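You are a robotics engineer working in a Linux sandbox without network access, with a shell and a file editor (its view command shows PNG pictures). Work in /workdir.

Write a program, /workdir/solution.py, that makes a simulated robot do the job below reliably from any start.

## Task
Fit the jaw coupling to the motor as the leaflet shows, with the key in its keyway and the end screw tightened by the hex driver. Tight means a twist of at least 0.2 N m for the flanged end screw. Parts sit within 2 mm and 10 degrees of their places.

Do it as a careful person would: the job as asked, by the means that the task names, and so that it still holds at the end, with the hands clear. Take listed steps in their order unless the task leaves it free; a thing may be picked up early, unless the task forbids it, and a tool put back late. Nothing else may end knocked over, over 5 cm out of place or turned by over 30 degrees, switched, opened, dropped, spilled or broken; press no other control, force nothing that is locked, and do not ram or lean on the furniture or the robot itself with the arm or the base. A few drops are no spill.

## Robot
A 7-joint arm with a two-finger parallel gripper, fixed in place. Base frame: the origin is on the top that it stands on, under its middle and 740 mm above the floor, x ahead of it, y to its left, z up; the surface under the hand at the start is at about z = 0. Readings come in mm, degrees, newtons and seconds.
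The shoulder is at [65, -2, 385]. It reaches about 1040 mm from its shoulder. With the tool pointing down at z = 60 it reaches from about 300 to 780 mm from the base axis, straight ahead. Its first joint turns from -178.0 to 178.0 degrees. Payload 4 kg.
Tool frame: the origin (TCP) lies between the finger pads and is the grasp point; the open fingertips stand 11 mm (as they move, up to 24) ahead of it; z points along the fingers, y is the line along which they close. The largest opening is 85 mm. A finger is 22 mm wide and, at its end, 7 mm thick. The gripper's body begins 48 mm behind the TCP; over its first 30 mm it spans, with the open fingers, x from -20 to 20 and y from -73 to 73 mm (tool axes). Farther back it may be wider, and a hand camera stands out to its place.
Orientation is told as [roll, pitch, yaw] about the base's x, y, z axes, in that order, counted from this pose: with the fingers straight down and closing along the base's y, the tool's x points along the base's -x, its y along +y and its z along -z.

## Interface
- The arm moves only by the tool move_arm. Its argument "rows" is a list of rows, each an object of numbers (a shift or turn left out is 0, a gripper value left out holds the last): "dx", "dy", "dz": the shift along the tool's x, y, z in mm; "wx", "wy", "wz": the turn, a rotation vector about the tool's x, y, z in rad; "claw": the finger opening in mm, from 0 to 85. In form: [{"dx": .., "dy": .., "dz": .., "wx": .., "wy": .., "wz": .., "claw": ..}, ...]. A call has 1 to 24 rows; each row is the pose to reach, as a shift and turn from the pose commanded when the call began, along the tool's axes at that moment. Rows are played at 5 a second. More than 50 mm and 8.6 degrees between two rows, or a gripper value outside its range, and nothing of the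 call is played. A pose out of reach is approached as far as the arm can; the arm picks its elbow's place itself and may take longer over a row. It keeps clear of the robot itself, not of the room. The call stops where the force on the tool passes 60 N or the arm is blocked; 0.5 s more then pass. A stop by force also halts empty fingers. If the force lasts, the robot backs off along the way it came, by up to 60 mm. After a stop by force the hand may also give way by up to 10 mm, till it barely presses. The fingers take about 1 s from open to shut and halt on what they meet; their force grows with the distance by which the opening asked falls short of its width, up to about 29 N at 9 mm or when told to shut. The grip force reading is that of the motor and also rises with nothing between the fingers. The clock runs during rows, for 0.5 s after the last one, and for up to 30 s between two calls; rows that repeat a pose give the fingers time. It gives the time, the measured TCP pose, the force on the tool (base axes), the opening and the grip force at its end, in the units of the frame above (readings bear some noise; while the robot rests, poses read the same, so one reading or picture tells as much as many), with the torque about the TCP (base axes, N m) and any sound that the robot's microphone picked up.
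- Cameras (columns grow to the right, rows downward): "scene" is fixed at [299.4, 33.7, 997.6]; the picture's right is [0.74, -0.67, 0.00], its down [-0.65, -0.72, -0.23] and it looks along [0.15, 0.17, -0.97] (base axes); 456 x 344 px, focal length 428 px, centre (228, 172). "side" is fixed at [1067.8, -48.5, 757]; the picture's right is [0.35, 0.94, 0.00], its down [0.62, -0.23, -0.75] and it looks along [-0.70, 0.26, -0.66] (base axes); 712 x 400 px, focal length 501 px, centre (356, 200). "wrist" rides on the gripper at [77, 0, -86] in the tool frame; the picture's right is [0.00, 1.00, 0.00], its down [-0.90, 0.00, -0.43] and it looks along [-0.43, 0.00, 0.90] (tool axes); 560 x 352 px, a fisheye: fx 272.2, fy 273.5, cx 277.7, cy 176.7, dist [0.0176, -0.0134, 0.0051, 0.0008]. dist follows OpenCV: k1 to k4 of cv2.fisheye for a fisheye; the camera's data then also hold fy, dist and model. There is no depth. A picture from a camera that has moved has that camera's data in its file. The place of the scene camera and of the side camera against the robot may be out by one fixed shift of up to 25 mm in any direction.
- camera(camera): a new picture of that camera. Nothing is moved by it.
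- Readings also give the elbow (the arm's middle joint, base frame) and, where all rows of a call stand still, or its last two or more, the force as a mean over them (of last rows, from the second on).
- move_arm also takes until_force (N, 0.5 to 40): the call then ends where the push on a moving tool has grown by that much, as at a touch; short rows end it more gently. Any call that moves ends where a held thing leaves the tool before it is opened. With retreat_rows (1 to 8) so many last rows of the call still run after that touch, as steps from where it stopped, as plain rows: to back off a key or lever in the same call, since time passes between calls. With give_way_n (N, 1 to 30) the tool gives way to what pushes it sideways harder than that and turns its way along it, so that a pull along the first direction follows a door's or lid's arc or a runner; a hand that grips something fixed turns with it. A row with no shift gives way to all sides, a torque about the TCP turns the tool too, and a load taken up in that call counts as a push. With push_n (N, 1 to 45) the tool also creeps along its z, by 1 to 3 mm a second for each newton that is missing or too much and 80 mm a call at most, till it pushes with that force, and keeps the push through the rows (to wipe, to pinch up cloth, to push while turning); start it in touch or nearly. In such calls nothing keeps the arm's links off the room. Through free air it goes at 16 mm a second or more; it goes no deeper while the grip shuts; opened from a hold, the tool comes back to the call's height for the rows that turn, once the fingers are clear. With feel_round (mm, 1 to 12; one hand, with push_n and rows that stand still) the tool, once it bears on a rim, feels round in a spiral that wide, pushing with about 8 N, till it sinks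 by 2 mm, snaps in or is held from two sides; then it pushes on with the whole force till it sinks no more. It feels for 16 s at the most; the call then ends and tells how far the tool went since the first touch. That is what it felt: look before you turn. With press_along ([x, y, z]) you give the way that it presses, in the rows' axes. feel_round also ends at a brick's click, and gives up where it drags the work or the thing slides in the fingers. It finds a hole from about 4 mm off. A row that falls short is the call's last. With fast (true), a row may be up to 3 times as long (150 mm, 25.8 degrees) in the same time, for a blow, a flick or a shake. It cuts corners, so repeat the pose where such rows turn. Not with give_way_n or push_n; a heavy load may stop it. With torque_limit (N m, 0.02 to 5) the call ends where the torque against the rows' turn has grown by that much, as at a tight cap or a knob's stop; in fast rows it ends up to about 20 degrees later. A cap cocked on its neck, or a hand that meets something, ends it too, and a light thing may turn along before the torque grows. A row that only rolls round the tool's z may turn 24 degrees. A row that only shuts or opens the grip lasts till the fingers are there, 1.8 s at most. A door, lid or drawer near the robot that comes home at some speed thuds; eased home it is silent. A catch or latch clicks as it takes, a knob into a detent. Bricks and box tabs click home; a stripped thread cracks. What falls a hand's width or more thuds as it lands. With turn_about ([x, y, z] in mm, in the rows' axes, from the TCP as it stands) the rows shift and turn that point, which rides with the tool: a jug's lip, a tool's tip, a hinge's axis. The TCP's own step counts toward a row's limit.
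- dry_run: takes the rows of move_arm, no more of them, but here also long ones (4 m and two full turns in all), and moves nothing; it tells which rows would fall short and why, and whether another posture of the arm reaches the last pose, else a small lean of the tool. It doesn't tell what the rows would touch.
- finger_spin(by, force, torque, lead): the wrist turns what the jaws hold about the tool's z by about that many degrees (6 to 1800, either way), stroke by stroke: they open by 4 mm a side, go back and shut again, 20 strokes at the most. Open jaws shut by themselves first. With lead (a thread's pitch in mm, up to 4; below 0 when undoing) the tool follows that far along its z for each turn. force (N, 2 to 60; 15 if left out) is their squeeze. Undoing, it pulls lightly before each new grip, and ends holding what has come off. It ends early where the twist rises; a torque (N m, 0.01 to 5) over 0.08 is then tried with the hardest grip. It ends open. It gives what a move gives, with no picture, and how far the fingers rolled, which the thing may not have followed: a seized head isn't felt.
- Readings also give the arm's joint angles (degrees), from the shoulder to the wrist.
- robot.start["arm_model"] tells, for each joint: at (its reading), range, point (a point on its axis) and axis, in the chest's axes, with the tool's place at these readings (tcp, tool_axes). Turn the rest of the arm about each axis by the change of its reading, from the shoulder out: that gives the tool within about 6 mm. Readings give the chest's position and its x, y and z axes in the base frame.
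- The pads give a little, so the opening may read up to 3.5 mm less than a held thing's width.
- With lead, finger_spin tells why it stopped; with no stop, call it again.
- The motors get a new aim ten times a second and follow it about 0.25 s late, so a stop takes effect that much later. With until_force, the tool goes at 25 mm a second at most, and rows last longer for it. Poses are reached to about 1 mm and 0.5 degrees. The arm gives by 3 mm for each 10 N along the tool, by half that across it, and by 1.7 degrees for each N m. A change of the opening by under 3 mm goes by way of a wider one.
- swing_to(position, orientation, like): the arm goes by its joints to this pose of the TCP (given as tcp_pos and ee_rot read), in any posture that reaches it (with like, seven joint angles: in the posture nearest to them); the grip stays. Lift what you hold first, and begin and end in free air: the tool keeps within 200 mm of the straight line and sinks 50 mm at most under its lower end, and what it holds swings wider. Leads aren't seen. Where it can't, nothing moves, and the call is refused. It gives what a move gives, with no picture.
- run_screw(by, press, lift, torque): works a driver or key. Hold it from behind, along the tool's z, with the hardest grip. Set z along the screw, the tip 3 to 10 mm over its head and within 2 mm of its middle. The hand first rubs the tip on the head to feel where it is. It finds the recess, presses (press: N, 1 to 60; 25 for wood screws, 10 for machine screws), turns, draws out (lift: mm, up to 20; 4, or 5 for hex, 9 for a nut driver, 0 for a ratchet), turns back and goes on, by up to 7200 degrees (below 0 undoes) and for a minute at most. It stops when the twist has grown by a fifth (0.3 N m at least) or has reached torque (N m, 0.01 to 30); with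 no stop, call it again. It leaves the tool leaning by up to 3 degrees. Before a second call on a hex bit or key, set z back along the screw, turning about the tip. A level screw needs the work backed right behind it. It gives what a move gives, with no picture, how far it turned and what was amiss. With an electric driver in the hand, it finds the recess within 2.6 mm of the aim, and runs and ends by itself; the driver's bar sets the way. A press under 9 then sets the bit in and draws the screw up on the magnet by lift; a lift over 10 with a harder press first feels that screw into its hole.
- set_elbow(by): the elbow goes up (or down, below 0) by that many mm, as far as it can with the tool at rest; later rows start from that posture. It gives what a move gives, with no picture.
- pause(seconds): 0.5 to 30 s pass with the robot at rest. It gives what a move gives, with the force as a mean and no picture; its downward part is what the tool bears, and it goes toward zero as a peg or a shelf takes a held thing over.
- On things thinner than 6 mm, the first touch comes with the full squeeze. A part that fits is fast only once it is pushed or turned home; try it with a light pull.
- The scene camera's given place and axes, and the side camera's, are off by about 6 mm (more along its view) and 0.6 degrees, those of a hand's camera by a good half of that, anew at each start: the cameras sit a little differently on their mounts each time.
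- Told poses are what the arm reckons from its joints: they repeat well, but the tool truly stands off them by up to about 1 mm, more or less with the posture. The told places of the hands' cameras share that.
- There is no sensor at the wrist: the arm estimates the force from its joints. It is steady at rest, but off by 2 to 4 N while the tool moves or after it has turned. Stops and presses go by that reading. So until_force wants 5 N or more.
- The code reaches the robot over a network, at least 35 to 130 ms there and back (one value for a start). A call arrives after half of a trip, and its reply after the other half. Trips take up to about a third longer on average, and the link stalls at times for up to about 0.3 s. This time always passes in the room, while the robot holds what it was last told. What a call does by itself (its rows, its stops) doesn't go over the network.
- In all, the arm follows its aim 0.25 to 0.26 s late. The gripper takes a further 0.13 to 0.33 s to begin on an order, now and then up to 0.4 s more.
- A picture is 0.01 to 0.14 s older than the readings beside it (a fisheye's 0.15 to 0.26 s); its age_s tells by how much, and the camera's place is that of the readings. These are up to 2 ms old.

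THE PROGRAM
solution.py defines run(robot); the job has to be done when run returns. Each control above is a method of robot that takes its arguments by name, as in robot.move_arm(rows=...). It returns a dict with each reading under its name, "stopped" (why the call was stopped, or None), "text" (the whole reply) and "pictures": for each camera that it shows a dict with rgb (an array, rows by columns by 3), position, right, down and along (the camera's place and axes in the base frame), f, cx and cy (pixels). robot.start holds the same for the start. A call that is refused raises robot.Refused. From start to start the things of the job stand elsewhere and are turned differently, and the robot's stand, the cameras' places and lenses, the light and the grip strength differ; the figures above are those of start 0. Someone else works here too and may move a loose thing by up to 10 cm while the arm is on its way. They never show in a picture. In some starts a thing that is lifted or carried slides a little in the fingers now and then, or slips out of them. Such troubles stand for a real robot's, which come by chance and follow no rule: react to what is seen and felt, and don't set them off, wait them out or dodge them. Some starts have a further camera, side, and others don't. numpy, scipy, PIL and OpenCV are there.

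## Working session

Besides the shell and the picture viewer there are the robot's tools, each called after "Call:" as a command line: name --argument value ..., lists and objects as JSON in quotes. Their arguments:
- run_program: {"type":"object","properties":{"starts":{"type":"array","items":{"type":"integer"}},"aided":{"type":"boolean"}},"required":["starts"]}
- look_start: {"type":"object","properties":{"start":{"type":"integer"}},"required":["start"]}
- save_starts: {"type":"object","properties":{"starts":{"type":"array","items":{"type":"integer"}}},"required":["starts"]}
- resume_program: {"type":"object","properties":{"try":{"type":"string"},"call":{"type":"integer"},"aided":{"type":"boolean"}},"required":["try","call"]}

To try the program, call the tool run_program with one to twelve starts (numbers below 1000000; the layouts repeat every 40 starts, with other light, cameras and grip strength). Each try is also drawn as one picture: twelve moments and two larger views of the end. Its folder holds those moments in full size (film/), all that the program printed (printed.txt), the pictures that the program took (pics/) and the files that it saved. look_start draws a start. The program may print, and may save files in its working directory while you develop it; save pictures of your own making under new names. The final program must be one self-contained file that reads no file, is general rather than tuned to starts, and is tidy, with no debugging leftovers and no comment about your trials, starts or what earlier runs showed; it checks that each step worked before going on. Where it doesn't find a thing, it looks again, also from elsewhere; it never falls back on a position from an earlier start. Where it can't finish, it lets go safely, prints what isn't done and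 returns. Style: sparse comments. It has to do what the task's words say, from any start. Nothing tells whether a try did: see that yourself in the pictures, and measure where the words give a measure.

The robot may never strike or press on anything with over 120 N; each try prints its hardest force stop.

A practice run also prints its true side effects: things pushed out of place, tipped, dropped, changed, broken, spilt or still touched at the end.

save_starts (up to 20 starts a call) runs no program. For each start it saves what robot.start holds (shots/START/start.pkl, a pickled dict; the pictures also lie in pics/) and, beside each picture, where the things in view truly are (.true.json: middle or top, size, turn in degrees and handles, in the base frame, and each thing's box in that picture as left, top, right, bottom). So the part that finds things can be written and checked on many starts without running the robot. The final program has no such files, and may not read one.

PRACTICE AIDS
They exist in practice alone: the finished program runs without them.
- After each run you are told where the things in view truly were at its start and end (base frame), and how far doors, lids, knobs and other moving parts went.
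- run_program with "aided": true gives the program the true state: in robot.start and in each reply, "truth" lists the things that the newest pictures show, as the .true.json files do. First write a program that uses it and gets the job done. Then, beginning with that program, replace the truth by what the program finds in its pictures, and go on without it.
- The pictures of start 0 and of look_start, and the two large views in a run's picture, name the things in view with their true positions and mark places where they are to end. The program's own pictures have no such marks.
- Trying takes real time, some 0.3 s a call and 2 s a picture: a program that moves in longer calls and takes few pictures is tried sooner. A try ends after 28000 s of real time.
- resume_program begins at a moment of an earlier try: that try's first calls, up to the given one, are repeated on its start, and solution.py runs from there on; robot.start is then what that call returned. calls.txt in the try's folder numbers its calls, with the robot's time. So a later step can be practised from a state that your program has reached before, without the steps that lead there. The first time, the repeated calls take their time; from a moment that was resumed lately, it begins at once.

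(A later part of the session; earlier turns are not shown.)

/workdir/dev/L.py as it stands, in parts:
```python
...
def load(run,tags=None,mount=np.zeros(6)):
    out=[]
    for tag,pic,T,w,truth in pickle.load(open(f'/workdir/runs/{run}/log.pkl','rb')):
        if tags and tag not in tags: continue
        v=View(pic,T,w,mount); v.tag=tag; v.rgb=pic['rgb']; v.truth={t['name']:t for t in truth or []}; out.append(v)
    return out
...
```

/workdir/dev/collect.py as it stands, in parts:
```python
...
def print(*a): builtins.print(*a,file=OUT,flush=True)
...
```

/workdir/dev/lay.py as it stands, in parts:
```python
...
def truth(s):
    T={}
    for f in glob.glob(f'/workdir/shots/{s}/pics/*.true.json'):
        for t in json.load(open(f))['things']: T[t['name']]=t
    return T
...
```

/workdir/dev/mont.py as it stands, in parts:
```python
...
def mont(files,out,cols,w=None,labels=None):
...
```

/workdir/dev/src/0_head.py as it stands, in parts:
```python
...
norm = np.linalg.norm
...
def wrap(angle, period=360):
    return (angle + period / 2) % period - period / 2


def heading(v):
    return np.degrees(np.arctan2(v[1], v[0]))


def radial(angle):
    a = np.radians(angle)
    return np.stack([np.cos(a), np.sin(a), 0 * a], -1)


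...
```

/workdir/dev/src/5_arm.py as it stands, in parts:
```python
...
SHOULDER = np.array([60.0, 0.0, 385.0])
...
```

```bash
cd /workdir; cat dev/src/3_view.py dev/src/4_find.py dev/src/5_arm.py
```

```text
# ---------------------------------------------------------------- pictures

class View:
    """One picture of the wrist camera, with the hand's pose and opening at that moment."""

    def __init__(self, picture, hand, width, mount):
        self.hand, self.width = hand, width
        axes = np.array([picture['right'], picture['down'], picture['along']], float).T
        u, _, vt = np.linalg.svd(axes)
        self.told = shift(*picture['position'])
        self.told[:3, :3] = u @ vt
        self.remount(mount)
        self.focal = np.array([picture['f'], picture.get('fy', picture['f'])])
        self.centre = np.array([picture['cx'], picture['cy']])
        self.dist = picture.get('dist') if picture.get('model') == 'fisheye' else None
        rgb = np.asarray(picture['rgb'], np.float32)
        rgb = cv2.GaussianBlur(rgb, (0, 0), 0.7)
        self.planes = rgb @ np.float32([[0.33, 0.33, 0.33], [0, 1, -1], [0.8, -0.8, 0]]).T
        self.light = cv2.GaussianBlur(self.planes[..., 0], (0, 0), 2) + 40
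        gx, gy = (cv2.Sobel(self.planes, -1, *d, scale=1 / 8) / self.light[..., None] for d in ((1, 0), (0, 1)))
        self.tensor = np.dstack([(gx * gx).sum(2), (gx * gy).sum(2), (gy * gy).sum(2)])
        self.colours = self._colours(np.log(rgb + 12))
        self.clear = self._clear()

    def remount(self, mount):
        self.camera = self.told @ nudge(mount)
        self.eye = self.camera[:3, 3]

    def project(self, points):
        q = (np.asarray(points, float) - self.eye) @ self.camera[:3, :3]
        r = np.hypot(q[..., 0], q[..., 1]) + 1e-9
        t = np.arctan2(r, q[..., 2])
        if self.dist is None:
            d = np.tan(np.minimum(t, 1.5))
        else:
            d = t * np.polyval([*self.dist[::-1], 1], np.minimum(t, 1.3) ** 2)
        return q[..., :2] * (d / r)[..., None] * self.focal + self.centre

    @staticmethod
    def _colours(log):
        """How much each pixel looks like each colour, judged against the wood of the bench."""
        red, green, blue = np.moveaxis(log, 2, 0)
        warm, yellow = red - green, green - blue
        lit = (green > 4.3) & (warm > 0.05)
        count, bins = np.histogram(yellow[lit], 50, (0.2, 0.7))
        count = np.convolve(count, [1, 2, 3, 2, 1], 'same')
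        level = bins[np.flatnonzero(count >= 0.4 * count.max())[-1]] - 0.02
        wood = lit & (abs(yellow - level) < 0.05)
        if wood.sum() < 500:
            wood, level = lit, 0.36
        yellow = yellow - level
        warm, light = warm - np.median(warm[wood]), green - np.median(green[wood])

        def ramp(v, low, high):
            return np.clip((v - low) / (high - low), 0, 1).astype(np.float32)

        hot = ramp(warm, 0.18, 0.32)
        cold = ramp(-yellow, 0.42, 0.56)
        pale = ramp(-yellow, 0.07, 0.17)
        dark = ramp(-light, 0.55, 0.85) * (1 - hot) * (1 - cold)
        return {'red': hot * ramp(warm * 0.3 - yellow, 0.0, 0.15), 'orange': hot * ramp(yellow, 0.0, 0.15), 'blue': cold,
                'dark': dark, 'grey': pale * (1 - hot) * (1 - cold),
                'wood': (1 - pale) * (1 - hot) * ramp(light, -1.1, -0.8)}

    def _clear(self):
        clear = np.zeros_like(self.light)
        cv2.circle(clear, tuple(map(int, self.centre)), int(self.focal[0]), 1, -1)
        clear[:3] = clear[-16:] = clear[:, :3] = clear[:, -3:] = 0
        for points in hand_shape(round(self.width)).pieces[:6]:
            outline = cv2.convexHull(self.project(apply(self.hand, points)).round().astype(np.int32))
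            cv2.fillPoly(clear, [outline], 0)
        return cv2.erode(clear, np.ones((5, 5)))

    def shows(self, uv):
        """Whether these pixels lie in the picture and beside the gripper."""
        return self.sample(self.clear, uv) > 0.99

    @staticmethod
    def sample(image, uv):
        flat = uv.reshape(-1, 2).astype(np.float32)
        grid = np.resize(flat, (len(flat) // 1000 + 1, 1000, 2))
        out = cv2.remap(image, grid, None, cv2.INTER_LINEAR, borderMode=cv2.BORDER_REPLICATE)
        return out.reshape(-1, *image.shape[2:])[:len(flat)].reshape(*uv.shape[:-1], *image.shape[2:])

    def trace(self, edges, T):
        """Pixels and unit normals of edges, for one pose T or a stack of them."""
        R, t = np.swapaxes(T[..., :3, :3], -1, -2), T[..., None, :3, 3]
        uv = self.project(edges[:, :3] @ R + t)
        along = self.project((edges[:, :3] + 0.2 * edges[:, 3:]) @ R + t) - uv
        return uv, along[..., ::-1] * [-1, 1] / (norm(along, axis=-1, keepdims=True) + 1e-9)

    def edges_of(self, shape, T, others=()):
        edges = shape.seen_from(apply(inv(T), self.eye))
        points = apply(T, edges[:, :3])
        ok = self.shows(self.project(points))
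        for other, place in others:
            ok &= ~other.hides(apply(inv(place), points), apply(inv(place), self.eye))
        return edges[ok]

    def support(self, edges, T):
        """From 0 to 1 for each edge point: how clearly the picture has an edge there, running that way."""
        uv, n = self.trace(edges, T)
        xx, xy, yy = np.moveaxis(self.sample(self.tensor, uv), -1, 0)
        across = xx * n[..., 0] ** 2 + 2 * xy * n[..., 0] * n[..., 1] + yy * n[..., 1] ** 2
        clean = (2 * across - xx - yy).clip(0) ** 2 / (xx + yy + 1e-9)
        return clean / (clean + 0.022 ** 2)

    def match(self, edges, T, reach):
        """The picture's edge nearest to each edge point: its pixel, normal and weight."""
        uv, n = self.trace(edges, T)
        steps = np.arange(-reach - 1, reach + 1.1, 0.25)
        lines = uv[:, None] + steps[:, None] * n[:, None]
        profile = sum(self.sample(self.planes, lines + k * n[:, None, ::-1] * [1, -1]) for k in (-1, 0, 1)) / 3
        slope = norm(profile[:, 4:] - profile[:, :-4], axis=2) / self.sample(self.light, uv)[:, None]
        middle, steps = slope[:, 2:-2], steps[4:-4]
        peak = (middle >= slope[:, 1:-3]) & (middle >= slope[:, 3:-1])
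        value = peak * np.sqrt(middle) * np.exp(-0.5 * (steps / reach) ** 2)
        best, rows = value.argmax(1), np.arange(len(uv))
        left, top, right = (slope[rows, best + k] for k in (0, 2, 4))
        offset = steps[best] + (0.25 * (right - left) / (2 * top - left - right + 1e-6)).clip(-0.25, 0.25)
        return uv + offset[:, None] * n, n, (value[rows, best] > 0) * ((top - 0.012) / 0.04).clip(0, 1)


def fit(shape, views, place, spread, reaches=(3, 2, 1.5, 1.2), others=()):
    """The parameters x, near zero by about spread, for which the shape at place(x, view) lies on the views' edges."""
    spread = np.array(spread, float)
    x = np.zeros(len(spread))
    for reach in reaches:
        seen = [(v, e, v.match(e, place(x, v), reach)) for v in views if len(e := v.edges_of(shape, place(x, v), others))]
        if not seen:
            break

        def misses(x):
            return np.concatenate([((v.project(apply(place(x, v), e[:, :3])) - m[0]) * m[1]).sum(1) for v, e, m in seen])

        r = misses(x)
        J = np.stack([misses(x + d) - r for d in np.eye(len(x)) * 0.01], 1) / 0.01
        for _ in range(4):
            w = np.concatenate([m[2] for _, _, m in seen]) / (1 + (r / (0.4 * reach)) ** 2) ** 2
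            step = np.linalg.solve(J.T @ (J * w[:, None]) + np.diag(spread ** -2), -J.T @ (w * r) - x / spread ** 2)
            x, r = x + step, r + J @ step
    return x


def agreement(shape, views, poses, others=()):
    """The mean support of the shape's edges, for each of a stack of poses that are all near the first."""
    total, count = np.zeros(len(poses)), 0
    for v in views:
        edges = v.edges_of(shape, poses[0], others)
        if len(edges):
            total, count = total + v.support(edges, poses).sum(1), count + len(edges)
    return total / max(count, 8)


def scan(shape, views, T, span, step, yaws=(0,), others=()):
    """The best of the poses on a level grid round T and at those turns about the vertical, with its agreement."""
    ticks = np.r_[0, np.arange(step, span + 1e-6, step), -np.arange(step, span + 1e-6, step)]
    best = (-1, T)
    for yaw in yaws:
        poses = np.tile(turn(Z, yaw) @ T, (len(ticks) ** 2, 1, 1))
        poses[:, :3, 3] = T[:3, 3] + [(x, y, 0) for x, y in product(ticks, ticks)]
        score = agreement(shape, views, poses, others)
        if score.max() > best[0]:
            best = score.max(), poses[score.argmax()]
    return best


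def slid(T, x, y, yaw=0.0, z=0.0):
    """T moved along the bench and turned about its own upright."""
    return upright(*(T[:3, 3] + [x, y, z]), yaw) @ shift(*-T[:3, 3]) @ T


# ---------------------------------------------------------------- finding things

class Plan:
    """A patch of the bench seen from above: what the views show on level planes over it."""

    def __init__(self, views, centre, half, step):
        self.views, self.step = views, step
        ticks = np.arange(-half, half + step / 2, step)
        self.xy = np.stack(np.meshgrid(ticks, ticks), -1) + centre[:2]
        self.cache = {}

    def colour(self, name, z):
        """The mean of a colour over the views that show each spot."""
        if z not in self.cache:
            points = np.dstack([self.xy, np.full(self.xy.shape[:2], z)])
            pixels = [v.project(points).astype(np.float32) for v in self.views]
            self.cache[z] = [(uv, v.shows(uv)) for v, uv in zip(self.views, pixels)]
        total = sum(v.sample(v.colours[name], uv) * ok for v, (uv, ok) in zip(self.views, self.cache[z]))
        return total / np.maximum(sum(ok * 1.0 for _, ok in self.cache[z]), 1)

    def ring(self, name, z, inner, outer):
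        """The mean of a colour on a ring round each spot."""
        n = int(outer / self.step) + 1
        r = np.hypot(*np.mgrid[-n:n + 1, -n:n + 1]) * self.step
        kernel = ((r >= inner) & (r <= outer)).astype(np.float32)
        return cv2.filter2D(self.colour(name, z).astype(np.float32), -1, kernel / kernel.sum(), borderType=cv2.BORDER_CONSTANT)

    def peaks(self, score, apart, least, most=4):
        score, found = score.copy(), []
        while len(found) < most and score.max() > least:
            at = np.unravel_index(score.argmax(), score.shape)
            found.append((float(score[at]), self.xy[at]))
            score[norm(self.xy - self.xy[at], axis=-1) < apart] = 0
        return found


def motor_spots(views, centre):
    plan = Plan(views, centre, 450, 5)
    score = plan.ring('grey', 116, 0, 44) * (1 - plan.ring('wood', 8, 0, 58)) * plan.ring('wood', 50, 105, 130) ** 2
    return plan.peaks(score, 80, 0.25)


# ---------------------------------------------------------------- the arm

SHOULDER = np.array([60.0, 0.0, 385.0])
UPPER_ARM, FOREARM, HAND_LENGTH = 420.8, 314.3, 309.5
CAMERA = np.array([77.0, 0.0, -86.0])


def posture(pose):
    """Elbow, wrist and the joint angles 1, 2, 4, 5, 6, 7 with the elbow up; None out of reach."""
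    T = hand_frame(pose)
    wrist = T[:3, 3] - HAND_LENGTH * T[:3, 2]
    span = wrist - SHOULDER
    reach = norm(span)
    if not 255 < reach < 722:
        return None
    j1 = heading(span)
    out, across = radial(j1), radial(j1 + 90)
    rise = np.degrees(np.arccos((UPPER_ARM ** 2 + reach ** 2 - FOREARM ** 2) / (2 * UPPER_ARM * reach)))
    j2 = angle_between(span, Z) - rise
    elbow = SHOULDER + UPPER_ARM * (out * np.sin(np.radians(j2)) + Z * np.cos(np.radians(j2)))
    fore = (wrist - elbow) / FOREARM
    hinge = np.cross(fore, T[:3, 2]) + 1e-3 * across
    side = np.sign(hinge @ across) or 1
    hinge *= side / norm(hinge)
    j5 = np.degrees(np.arctan2(np.cross(across, hinge) @ fore, across @ hinge))
    j7 = np.degrees(np.arctan2(np.cross(hinge, T[:3, 1]) @ T[:3, 2], -hinge @ T[:3, 1]))
    joints = j1, j2, angle_between(elbow - SHOULDER, fore), j5, side * angle_between(fore, T[:3, 2]), j7
    return elbow, wrist, np.array(joints)


def to_polar(pose):
    """Radius and bearing from the shoulder, height, yaw against the bearing, tilt."""
    bearing = heading(pose[:2] - SHOULDER[:2])
    return np.array([norm(pose[:2] - SHOULDER[:2]), bearing, pose[2], wrap(pose[3] - bearing - 180), pose[4]])


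def from_polar(p):
    return np.r_[(SHOULDER + p[0] * radial(p[1]))[:2], p[2], p[1] + p[3] + 180, p[4]]


def arc(a, b):
    """Poses from a to b round the shoulder, never turning the wrist through its end stop."""
    p, q = to_polar(a), to_polar(b)
    d = q - p
    length = norm([d[0], np.radians(d[1]) * max(p[0], q[0]), d[2]])
    n = int(max(length / 44, np.hypot(d[1] + d[3], d[4]) / 7.8)) + 1
    return [from_polar(p + d * i / n) for i in range(1, n + 1)]


def line(a, b, step=44):
    d = np.asarray(b, float) - a
    d[3] = wrap(d[3])
    n = int(max(norm(d[:3]) / step, norm(d[3:]) / 7.8)) + 1
    return [a + d * i / n for i in range(1, n + 1)]


def as_row(T):
    values = np.r_[T[:3, 3], Rotation.from_matrix(T[:3, :3]).as_rotvec()]
    return dict(zip(('dx', 'dy', 'dz', 'wx', 'wy', 'wz'), map(float, values)))


class Arm:
    def __init__(self, robot):
        self.robot = robot
        self.mount = np.zeros(6)
        self.note(robot.start)

    def note(self, reply):
        self.T = shift(*reply['tcp_pos'])
        self.T[:3, :3] = Rotation.from_euler('xyz', reply['ee_rot'], degrees=True).as_matrix() @ np.diag([-1, 1, -1])
        self.pose = hand_pose(self.T)
        self.width, self.joints = reply['width'], np.array(reply['joint angles'])
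        self.force, self.twist = np.array(reply['ft_force']), float(self.T[:3, 2] @ reply['ft_torque'])
        self.stopped = reply.get('stopped')

    def play(self, poses, claw=None, **options):
        """Runs through the poses; False if the arm was stopped or fell short."""
        for i in range(0, len(poses), 24):
            frames = [hand_frame(p) for p in poses[i:i + 24]]
            rows = [as_row(inv(self.T) @ T) for T in frames]
            if claw is not None:
                rows = [dict(row, claw=float(claw)) for row in rows]
            self.note(self.robot.move_arm(rows=rows, **options))
            if self.stopped or norm(self.T[:3, 3] - frames[-1][:3, 3]) > 15 or turned(self.T, frames[-1]) > 4:
                return False
        return True

    def claw(self, width):
        self.note(self.robot.move_arm(rows=[{'claw': float(width)}]))

    def rest(self):
        self.note(self.robot.pause(seconds=0.5))

    def look(self):
        self.rest()
        return View(self.robot.camera(camera='wrist')['pictures']['wrist'], self.T, self.width, self.mount)


def vantage(point, distance, yaw, tilt):
    """The hand pose that shows the point at that distance in the clear part of the picture."""
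    aim = CAMERA + distance * np.array([-np.sin(np.radians(13)), 0, np.cos(np.radians(13))])
    return np.r_[point - hand_frame([0, 0, 0, yaw, tilt])[:3, :3] @ aim, yaw, tilt]
```

View /tmp/m1.png

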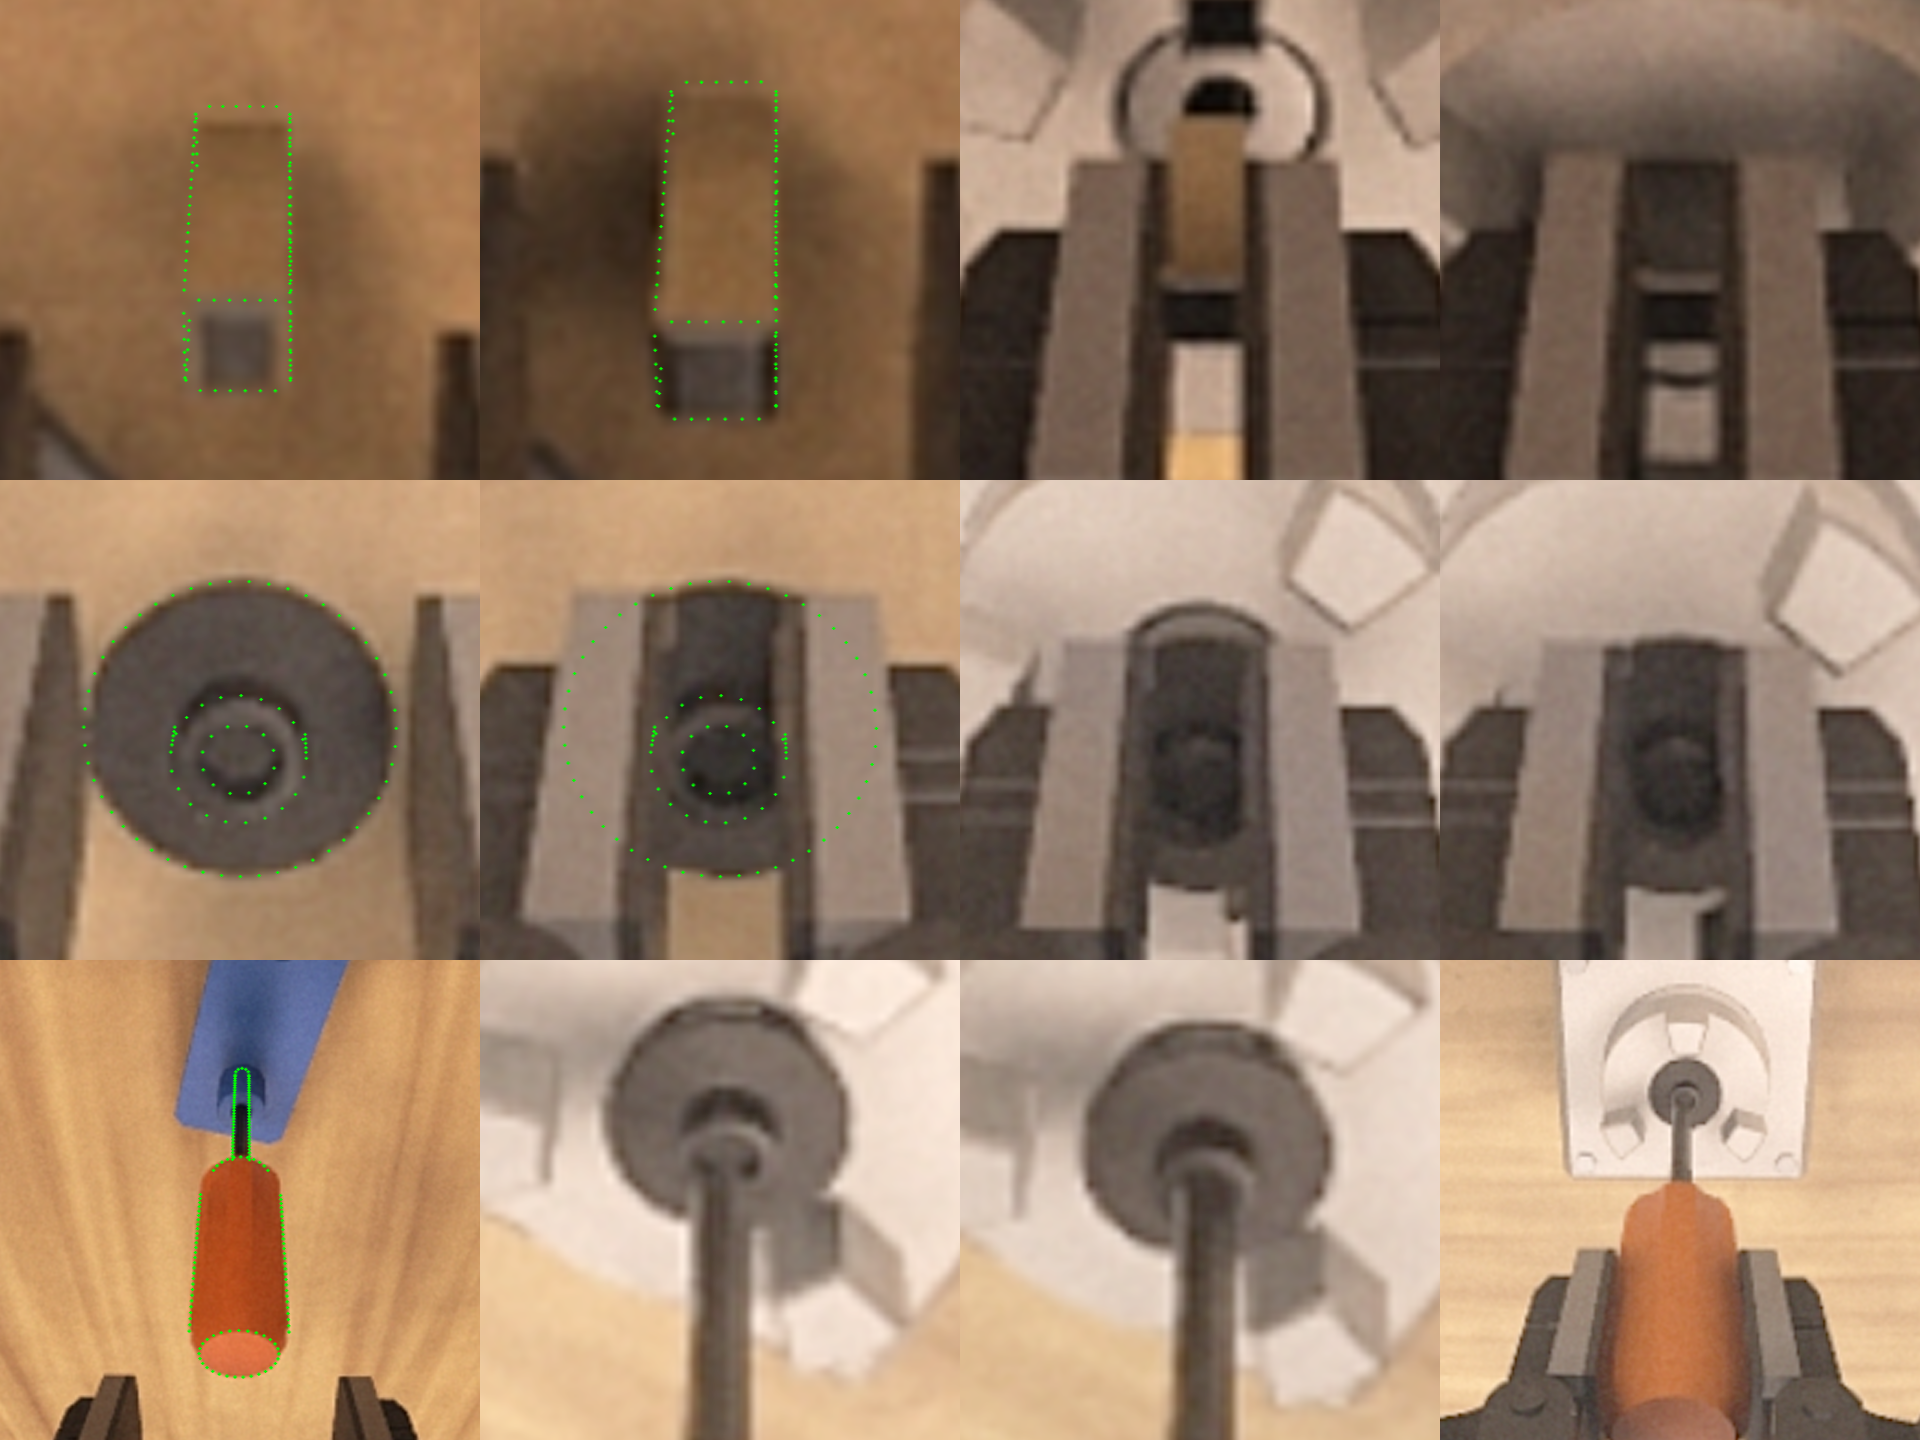

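```bash
cd /workdir/dev; for f in L.py collect.py t2.py t3.py t4.py lay.py mont.py; do echo "#### $f"; cat $f; done
```

```text
#### L.py
import glob,pickle,time,sys
exec(''.join(open(f).read() for f in sorted(glob.glob('/workdir/dev/src/*.py'))))
from mont import mont
np.set_printoptions(precision=2,suppress=True,linewidth=170)
def load(run,tags=None,mount=np.zeros(6)):
    out=[]
    for tag,pic,T,w,truth in pickle.load(open(f'/workdir/runs/{run}/log.pkl','rb')):
        if tags and tag not in tags: continue
        v=View(pic,T,w,mount); v.tag=tag; v.rgb=pic['rgb']; v.truth={t['name']:t for t in truth or []}; out.append(v)
    return out
def zoom(v,centre,half,size=480,pts=None,gamma=1,col=(0,255,0)):
    k=size/2/half; m=v.project(centre)-half
    im=cv2.warpAffine(np.ascontiguousarray(v.rgb[...,::-1]),np.array([[k,0,-k*m[0]],[0,k,-k*m[1]]]),(size,size),flags=cv2.INTER_CUBIC)
    if gamma!=1: im=(255*(im/255.)**gamma).astype(np.uint8)
    if pts is not None:
        for p in (v.project(pts)-m)*k: cv2.circle(im,(int(round(p[0]*16)),int(round(p[1]*16))),16,col,-1,cv2.LINE_AA,4)
    return im
M0=np.array([1.88,0.43,-3.8,-0.49,0.23,-0.3])
def xload(run,name,w=85):
    pic,(p,R)=pickle.load(open(f'/workdir/runs/{run}_start0/x_{name}.pkl','rb')); T=shift(*p); T[:3,:3]=R
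    v=View(pic,T,w,M0); v.rgb=pic['rgb']; v.tag=name; return v
def over(v,shape,T,half,size=480,gamma=1,others=()):
    return zoom(v,apply(T,shape.points.mean(0)),half,size,apply(T,v.edges_of(shape,T,others)[:,:3]),gamma)
#### collect.py

import pickle,builtins
OUT=open('dbg.txt','w')
def print(*a): builtins.print(*a,file=OUT,flush=True)
LOG=[]
def keep(robot,arm,tag):
    arm.rest(); r=robot.camera(camera='wrist'); pic=r['pictures']['wrist']
    LOG.append((tag,pic,arm.T.copy(),arm.width,r.get('truth')))
    return View(pic,arm.T,arm.width,arm.mount)
def go(arm,pose):
    ok=arm.play(arc(arm.pose,pose))
    print(ok,pose.round(),arm.pose.round(),arm.joints,None if posture(pose) is None else posture(pose)[2].round())
def run(robot):
    arm=Arm(robot)
    sc=robot.start['pictures']['scene']; p,a=np.array(sc['position']),np.array(sc['along']); hint=p-a*p[2]/a[2]
    b=heading(hint-SHOULDER)
    up=arm.pose.copy(); up[2]=420; arm.play(line(arm.pose,up))
    for bb in (np.clip(b,-45,45),0):
        pose=from_polar([480,bb,400,0,-13]); j=posture(pose)[2]
        e=Rotation.from_matrix(hand_frame(pose)[:3,:3]@np.diag([-1,1,-1])).as_euler('xyz',degrees=True)
        try:
            arm.note(robot.swing_to(position=list(map(float,pose[:3])),orientation=list(map(float,e)),like=[float(v) for v in (j[0],j[1],0,j[2],0,j[4],j[5])])); break
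        except robot.Refused as x: print('refused',bb,x)
    go(arm,from_polar([480,b,400,0,-13]))
    print(arm.joints,j)
    v=keep(robot,arm,'find'); spots=motor_spots([v],hint); print(hint,spots)
    M=np.r_[spots[0][1],125]; b=heading(M-SHOULDER); r=norm(M[:2]-SHOULDER[:2])
    go(arm,vantage(M,260,b+180,-13)); keep(robot,arm,'near')
    for rel,tilt,d in((-45,-10,190),(-135,10,190),(45,10,190),(135,-10,190)):
        go(arm,vantage(M,d,b+180+rel,tilt)); keep(robot,arm,'cal')
    for dr,dt in((-220,-160),(-70,-160),(80,-160),(230,-160),(230,160),(80,160),(-70,160),(-220,160)):
        P=M*[1,1,0]+dr*radial(b)+dt*radial(b+90); q=to_polar(vantage(P,390,heading(P-SHOULDER)+180,-13)); q[0]=np.clip(q[0],240,730)
        go(arm,from_polar(q)); keep(robot,arm,'survey')
    pickle.dump(LOG,open('log.pkl','wb'))
#### t2.py
from L import *
RUNS=sorted(r.split('/')[-2] for r in glob.glob('/workdir/runs/01[89]*/log.pkl'))
ims=[];CAL={}
for run in RUNS:
    V=load(run); t0=time.time()
    sc=pickle.load(open(f'/workdir/shots/{run.split("start")[1]}/start.pkl','rb'))['pictures']['scene']; p,a=np.array(sc['position']),np.array(sc['along']); hint=p-a*p[2]/a[2]
    spots=motor_spots(V[:1],hint)
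    s,T=scan(MOTOR,V[1:2],upright(*spots[0][1]),21,1.5,np.arange(0,90,3))
    x=fit(MOTOR,V[1:2],lambda x,v:slid(T,*x),[3,3,3]); T=slid(T,*x)
    C=V[1:6]
    per=[scan(MOTOR,[v],T,12,1,(0,)) for v in C]
    off={id(v):p[1] for v,p in zip(C,per)}
    def place(x,v): return v.camera@inv(v.told@nudge(x))@slid(T,*x[6:])
    from scipy.optimize import least_squares
    P=MOTOR.edges[:,:3]
    x0=least_squares(lambda x:np.r_[np.concatenate([(v.project(apply(place(x,v),P[::10]))-v.project(apply(off[id(v)],P[::10]))).ravel()/10 for v in C]),x/[4,4,4,.5,.5,.5,9,9,3]],np.zeros(9)).x
    x=x0+fit(MOTOR,C,lambda x,v:place(x0+x,v),[4,4,4,.5,.5,.5,9,9,3],(5,3,2,1.5,1.2,1.2))
    T=slid(T,*x[6:])
    for v in V: v.remount(x[:6])
    res=np.array([fit(MOTOR,[v],lambda x,v:slid(T,*x),[3,3,3,3]) for v in C])
    print(run,'%.2f %.2f'%(spots[0][0],s),x[:6],T[:2,3],round(heading(T[:3,0]),1),np.array([agreement(MOTOR,[v],T[None])[0] for v in C]),abs(res).max(0),'%.1fs'%(time.time()-t0))
    CAL[run]=(x[:6],T)
    if run[-2:] in ('33','17','10'):
        ims+=[zoom(v,apply(T,[0,0,120]),90,pts=apply(T,v.edges_of(MOTOR,T)[:,:3])) for v in C[1:]]
mont(ims,'/tmp/m1.png',4); pickle.dump(CAL,open('cal.pkl','wb'))
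#### t3.py
from L import *
CAL=pickle.load(open('cal.pkl','rb'))
D={}
for run,(m,T) in CAL.items():
    V=load(run,mount=m)
    b=[np.mean([v.sample(v.colours['blue']+v.colours['grey'],v.project(apply(slid(T,0,0,a),[[0,57,90],[10,57,90],[-10,57,90]]))).mean() for v in V[1:6]]) for a in (0,90,180,270)]
    bl=[np.mean([v.sample(v.colours['blue'],v.project(apply(slid(T,0,0,a),[[0,57,90],[10,57,90],[-10,57,90]]))).mean() for v in V[1:6]]) for a in (0,90,180,270)]
    T=slid(T,0,0,90*np.argmax(bl)); D[run]=(V,T); print(run,np.array(bl),heading(T[:3,0]).round(1))
    CAL[run]=(m,T)
pickle.dump(CAL,open('cal.pkl','wb'))
def prof(make,A,B):
    out=np.zeros((len(A),len(B)))
    for i,a in enumerate(A):
        for j,b in enumerate(B):
            s=Shape(4); s.hulls=HID.hulls; make(s,a,b); tot=0;n=0
            for V,T in list(D.values())[::2]:
                for v in V[1:8]:
                    e=v.edges_of(s,T)
                    if len(e)==0: continue
                    uv,nn=v.trace(e,T); xx,xy,yy=v.sample(v.tensor,uv).T
                    tot+=np.sqrt(xx*nn[:,0]**2+2*xy*nn[:,0]*nn[:,1]+yy*nn[:,1]**2+1e-9).clip(0,.15).sum(); n+=len(e)
            out[i,j]=tot/max(n,1)
    return out
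HID=Shape(9); HID.prism(square(43),96,113); HID.disc(40,11,96)
ims=[]
for name,make,A,B in (('flange',lambda s,a,b:s.rim(square(a),b),np.arange(42,49,.4),np.arange(96,121,1.)),
   ('plate',lambda s,a,b:s.rim(square(a),b),np.arange(56,68,.7),np.arange(-2,16,1.)),
   ('boxy',lambda s,a,b:s.edge((-20,a,b),(20,a,b)),np.arange(60,76,1),np.arange(40,104,4.)),
   ('boxx',lambda s,a,b:(s.edge((a,52,b),(a,64,b)),s.edge((-a,52,b),(-a,64,b))),np.arange(18,32,1),np.arange(40,104,4.))):
    o=prof(make,A,B); i,j=np.unravel_index(o.argmax(),o.shape); print(name,A[i],B[j],o.max(),A[[0,-1]],B[[0,-1]])
    ims.append(cv2.resize(cv2.applyColorMap((o/o.max()*255).astype(np.uint8).T[::-1],2),(400,400),interpolation=0))
mont(ims,'/tmp/m1.png',4)
#### t4.py
from L import *
CAL=pickle.load(open('cal.pkl','rb'))
D={run:[load(run,mount=m)[1:],m,T] for run,(m,T) in CAL.items()}
P={'top':[44.15,116.7],'out':[47,113.7],'boss':[30.2,117.5],'shaft':[9.3,144],'hole':[3.2,144],'plate':[65,7],'sh':[13.5,119]}
def add(s,k):
    a,z=P[k]
    if k in('top','out','plate'): s.rim(square(a),z)
    elif k=='shaft': s.circle(a,z,-60,240)
    else: s.circle(a,z)
def base():
    s=Shape(4); s.prism(square(P['plate'][0]),0,P['plate'][1]); s.disc(49,8,96); s.prism(square(P['out'][0]),96,P['out'][1]); s.prism(square(P['top'][0]),113,P['top'][1]); s.prism(box(-25,25,44,72),36,79); s.disc(9.4,117,143.8); return s
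for it in range(3):
    M=base()
    for k in P: add(M,k)
    out=[]
    for run,d in D.items():
        V,m,T=d
        x=fit(M,V,lambda x,v:v.camera@inv(v.told@nudge(m+x[:6]))@slid(T,*x[6:]),[4,4,4,.5,.5,.5,9,9,3],(2,1.5,1.2))
        d[1]=m+x[:6]; d[2]=slid(T,*x[6:])
        for v in V: v.remount(d[1]); v.T=d[2]
        res=np.array([fit(M,[v],lambda x,v:slid(v.T,*x),[3,3,3,3],(2,1.2)) for v in V[:5]])
        if it==2: print(run,d[1],d[2][:2,3],heading(d[2][:3,0]).round(1),abs(res).max(0))
    print('mean mount',np.mean([d[1] for d in D.values()],0))
    for k in P:
        s=base(); add(s,k); a,z=P[k]
        x=fit(s,[v for d in D.values() for v in (d[0] if k=='plate' else d[0][:5])],lambda x,v:v.T@shift(0,0,x[1])@np.diag([1+x[0]/a,1+x[0]/a,1,1]),[3,3],(1.5,1))
        P[k]=[a+x[0],z+x[1]]
    print({k:np.round(v,2).tolist() for k,v in P.items()})
pickle.dump({r:(d[1],d[2]) for r,d in D.items()},open('cal.pkl','wb'))
#### lay.py
from geo import *
import glob
from mont import mont
def truth(s):
    T={}
    for f in glob.glob(f'/workdir/shots/{s}/pics/*.true.json'):
        for t in json.load(open(f))['things']: T[t['name']]=t
    return T
def start(s): return pickle.load(open(f'/workdir/shots/{s}/start.pkl','rb'))
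if __name__=='__main__':
  L=[]
  for s in range(40):
    d=start(s);T=truth(s)
    cams={k:Cam(p) for k,p in d['pictures'].items()}
    c=cams['scene']
    im=c.ortho([480,130,0],600,2.5,grid=100)
    def px(p): return (int((p[0]-480)/2.5+240),int(-(p[1]-130)/2.5+240))
    cv2.circle(im,px([60,0]),int(720/2.5),(255,0,255),1);cv2.circle(im,px([60,0]),int(240/2.5),(255,0,255),1)
    L.append(im)
  mont(L[:20],'/tmp/m1.png',5,w=390,labels=range(20));mont(L[20:],'/tmp/m2.png',5,w=390,labels=range(20,40))
#### mont.py
import sys, cv2, numpy as np
def mont(files,out,cols,w=None,labels=None):
    ims=[cv2.imread(f) if isinstance(f,str) else f for f in files]
    if w: ims=[cv2.resize(i,(w,int(i.shape[0]*w/i.shape[1])),interpolation=cv2.INTER_AREA if w<i.shape[1] else cv2.INTER_CUBIC) for i in ims]
    H=max(i.shape[0] for i in ims);W=max(i.shape[1] for i in ims)
    rows=(len(ims)+cols-1)//cols
    M=np.zeros((rows*H,cols*W,3),np.uint8)
    for k,i in enumerate(ims):
        r,c=divmod(k,cols);M[r*H:r*H+i.shape[0],c*W:c*W+i.shape[1]]=i
        if labels: cv2.putText(M,str(labels[k]),(c*W+4,r*H+16),0,0.55,(0,255,255),2)
    cv2.imwrite(out,M)
```

```bash
cd /workdir/dev; cat explib.py turn.py; python3 -c "
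from lay import *
import json
print(json.dumps(truth(8))[:2500])
"
```

```text
import numpy as np, cv2, pickle
from scipy.spatial.transform import Rotation as Rot
np.set_printoptions(precision=2,suppress=True,linewidth=160)
R0=np.diag([-1.,1,-1])
def pose(r): return np.array(r['tcp_pos'],float), Rot.from_euler('xyz',r['ee_rot'],degrees=True).as_matrix()@R0
def Rz(a): return Rot.from_euler('z',a,degrees=True).as_matrix()
def ori(yaw,tilt=0): return Rz(yaw)@Rot.from_euler('y',-tilt,degrees=True).as_matrix()@R0
def tip(w): return 11+np.sqrt(57.15**2-(w/2-5)**2)-43.1
KEYS=('dx','dy','dz','wx','wy','wz')
class Arm:
    def __init__(s,robot):
        s.r=robot; s.last=robot.start
        if 'tcp_pos' not in s.last: s.last=robot.pause(seconds=0.5)
    def log(s,tag,full=False):
        L=s.last
        print(tag,'t',L['t'],L['tcp_pos'],L['ee_rot'],'F',L['ft_force'],'T',L['ft_torque'],'w',L['width'],L['grip_force'],L['stopped'] or '')
        ex=[l for l in L['text'].split('\n') if not l.startswith(('t:','tcp_pos','ee_rot','ft_','width','grip_force','joint','elbow','chest','stops so','stopped'))]
        if ex: print('    ',ex)
    def rows(s,rows,tag='rows',**kw):
        s.last=s.r.move_arm(rows=rows,**kw); s.log(tag); return s.last
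    def go(s,p,R=None,claw=None,step=45,fine=0,tag='go',**kw):
        p=np.array(p,float); q,Q=pose(s.last)
        if R is None: R=Q
        d=Q.T@(p-q); w=Rot.from_matrix(Q.T@R).as_rotvec()
        n=int(max(1,np.ceil(np.linalg.norm(d)/step),np.ceil(np.degrees(np.linalg.norm(w))/8)))
        if n>24:
            s.go((p+q)/2,Q@Rot.from_rotvec(w/2).as_matrix(),claw,step,**kw); return s.go(p,R,claw,step,fine,tag,**kw)
        rows=[]
        for i in range(1,n+1):
            t=i/n; row=dict(zip(KEYS,map(float,np.r_[d*t,w*t])))
            if claw is not None: row['claw']=claw
            rows.append(row)
        s.last=s.r.move_arm(rows=rows,**kw)
        if fine: return s.go(p,R,fine=fine-1,tag=tag)
        s.log(f'{tag} {p}')
        return s.last
    def by(s,d,**kw):
        q,Q=pose(s.last); return s.go(q+d,Q,**kw)
    def swing(s,p,R,like=None):
        e=Rot.from_matrix(R@R0.T).as_euler('xyz',degrees=True)
        kw={} if like is None else {'like':list(like)}
        s.last=s.r.swing_to(position=[float(v) for v in p],orientation=[float(v) for v in e],**kw); s.log('swing'); print(s.last['joint angles'])
    def claw(s,w): return s.rows([{'claw':w}],f'claw {w}')
    def wait(s,t=0.5): s.last=s.r.pause(seconds=t); s.log('pause')
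    def shot(s,name):
        s.last=s.r.pause(seconds=0.5)
        r=s.r.camera(camera='wrist'); pic=r['pictures']['wrist']
        cv2.imwrite(f'x_{name}.png',pic['rgb'][...,::-1]); pickle.dump((pic,pose(s.last)),open(f'x_{name}.pkl','wb'))
        print('shot',name,s.last['tcp_pos'],s.last['ee_rot'],[(t['name'],t['centre'],t['yaw'],t['tilt']) for t in r.get('truth',[]) if t['name'] in WATCH])
        return r
WATCH=[]
WATCH=['flanged end screw','hex driver']
def turn(a,tipT,up,deg,down=0,step=8,**kw):
    n=int(np.ceil(abs(deg)/step));rows=[]
    for i in range(1,n+1):
        rows.append(dict(zip(KEYS,map(float,np.r_[-up*down*i/n,-up*np.radians(deg)*i/n]))))
    return a.rows(rows,f'turn {deg}',turn_about=[float(v) for v in tipT],**kw)
{"motor hub": {"name": "motor hub", "centre": [338.0, 281.0, 20.0], "size": [55.0, 55.0, 39.0], "yaw": 106.0, "tilt": 0, "foot_top_z": [0.0, 39.0], "box": [344, 121, 373, 150]}, "shaft key": {"name": "shaft key", "centre": [590.0, -182.0, 3.0], "size": [6.0, 6.0, 24.0], "yaw": 12.0, "tilt": 90, "foot_top_z": [0.0, 6.0], "box": [186, 305, 194, 317]}, "coupling spider": {"name": "coupling spider", "centre": [378.0, 54.0, 8.0], "size": [53.0, 51.0, 15.0], "yaw": 167.0, "tilt": 0, "foot_top_z": [0.0, 15.0], "box": [256, 169, 280, 194]}, "pump hub": {"name": "pump hub", "centre": [547.0, 28.0, 20.0], "size": [55.0, 55.0, 39.0], "yaw": 0.0, "tilt": 0, "foot_top_z": [0.0, 39.0], "box": [268, 243, 297, 272]}, "flanged end screw": {"name": "flanged end screw", "centre": [513.0, -275.0, 11.0], "size": [24.0, 24.0, 22.0], "yaw": 167.0, "tilt": 0, "foot_top_z": [0.0, 23.0], "box": [129, 281, 141, 293]}, "hex driver": {"name": "hex driver", "centre": [696.0, -173.0, 71.0], "size": [24.0, 24.0, 134.0], "yaw": -15.0, "tilt": 0, "foot_top_z": [4.0, 138.0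]}, "parts block": {"name": "parts block", "centre": [643.0, -158.0, 17.0], "size": [160.0, 45.0, 34.0], "yaw": -15.0, "tilt": 0, "foot_top_z": [0.0, 34.0], "box": [197, 292, 220, 344]}}
```

```bash
cd /workdir/dev; cat > t5.py <<'E'
from L import *
CAL=pickle.load(open('cal.pkl','rb'))
N=['motor hub','shaft key','flanged end screw','coupling spider','pump hub','hex driver']
import lay
for run,(m,T) in CAL.items():
    V=load(run,mount=m); tr=dict(lay.truth(int(run.split('start')[1])))
    for v in V: tr.update(v.truth)
    b=heading(T[:3,3]-SHOULDER)
    print(run[4:],'M r%.0f b%.0f y%.0f'%(norm(T[:2,3]-SHOULDER[:2]),b,wrap(heading(T[:3,0])-b)),' '.join('%s(%.0f,%.0f|r%.0f)'%(n.split()[-1][:3],*((np.array(tr[n]['centre'])-T[:3,3])@np.array([radial(b),radial(b+90)]).T),norm(np.array(tr[n]['centre'][:2])-SHOULDER[:2])) if n in tr else '-' for n in N))
print(list(tr))
V=load('019_start17',mount=CAL['019_start17'][0])
mont([v.rgb[...,::-1] for v in V[:2]+V[6:]],'/tmp/m1.png',3)
E
python3 t5.py
```

```text
start23 M r462 b18 y162 hub(324,-97|r792) key(-132,83|r340) scr(-129,249|r415) spi(125,-80|r592) hub(-68,-138|r417) dri(-242,-6|r220)
start33 M r507 b20 y-155 hub(179,152|r702) key(-81,-182|r463) scr(-86,-58|r425) spi(64,-130|r585) hub(180,61|r690) dri(-288,-76|r232)
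start8 M r419 b-14 y-31 hub(-215,339|r395) key(139,-51|r560) scr(87,-160|r530) spi(-123,128|r323) hub(48,143|r488) dri(240,-17|r659)
start0 M r533 b23 y-23 hub(107,-78|r645) key(18,-102|r560) scr(244,63|r780) spi(-37,123|r511) hub(-248,145|r320) dri(291,-118|r833)
start10 M r418 b14 y-149 hub(30,206|r493) key(-13,-162|r436) scr(-135,-59|r289) spi(251,157|r688) hub(-65,127|r375) dri(-259,0|r160)
start13 M r462 b17 y-152 hub(118,129|r594) key(5,-165|r495) scr(-120,-86|r352) spi(268,122|r741) hub(197,-10|r659) dri(-256,-16|r207)
start17 M r427 b69 y-159 hub(-134,160|r334) key(-56,-138|r396) scr(-175,82|r265) spi(102,79|r535) hub(24,-132|r470) dri(-285,-114|r182)
start19 M r502 b13 y-13 hub(-148,-38|r356) key(125,-55|r630) scr(249,-5|r751) spi(-120,53|r386) hub(-185,107|r335) dri(289,-141|r804)
start21 M r552 b22 y-157 hub(151,76|r708) key(-146,64|r411) scr(-213,11|r340) spi(188,-23|r741) hub(40,-131|r606) dri(-206,-138|r373)
start30 M r490 b1 y-1 hub(-160,-17|r330) key(145,-151|r653) scr(161,-40|r653) spi(-80,-199|r456) hub(-168,116|r343) dri(254,95|r750)
start39 M r535 b27 y-162 hub(19,138|r571) key(-96,-142|r461) scr(-134,16|r402) spi(251,11|r786) hub(166,-91|r707) dri(-239,-206|r361)
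start4 M r567 b71 y-26 hub(-96,-128|r488) key(63,-150|r647) scr(167,-121|r743) spi(1,131|r583) hub(-152,121|r432) dri(239,-181|r826)
start6 M r535 b27 y-162 hub(61,-129|r610) key(-179,19|r356) scr(-107,-45|r430) spi(-135,51|r403) hub(80,144|r632) dri(-291,-81|r257)
['motor hub', 'shaft key', 'coupling spider', 'pump hub', 'flanged end screw', 'hex driver', 'parts block', 'leaflet', 'lid']
```

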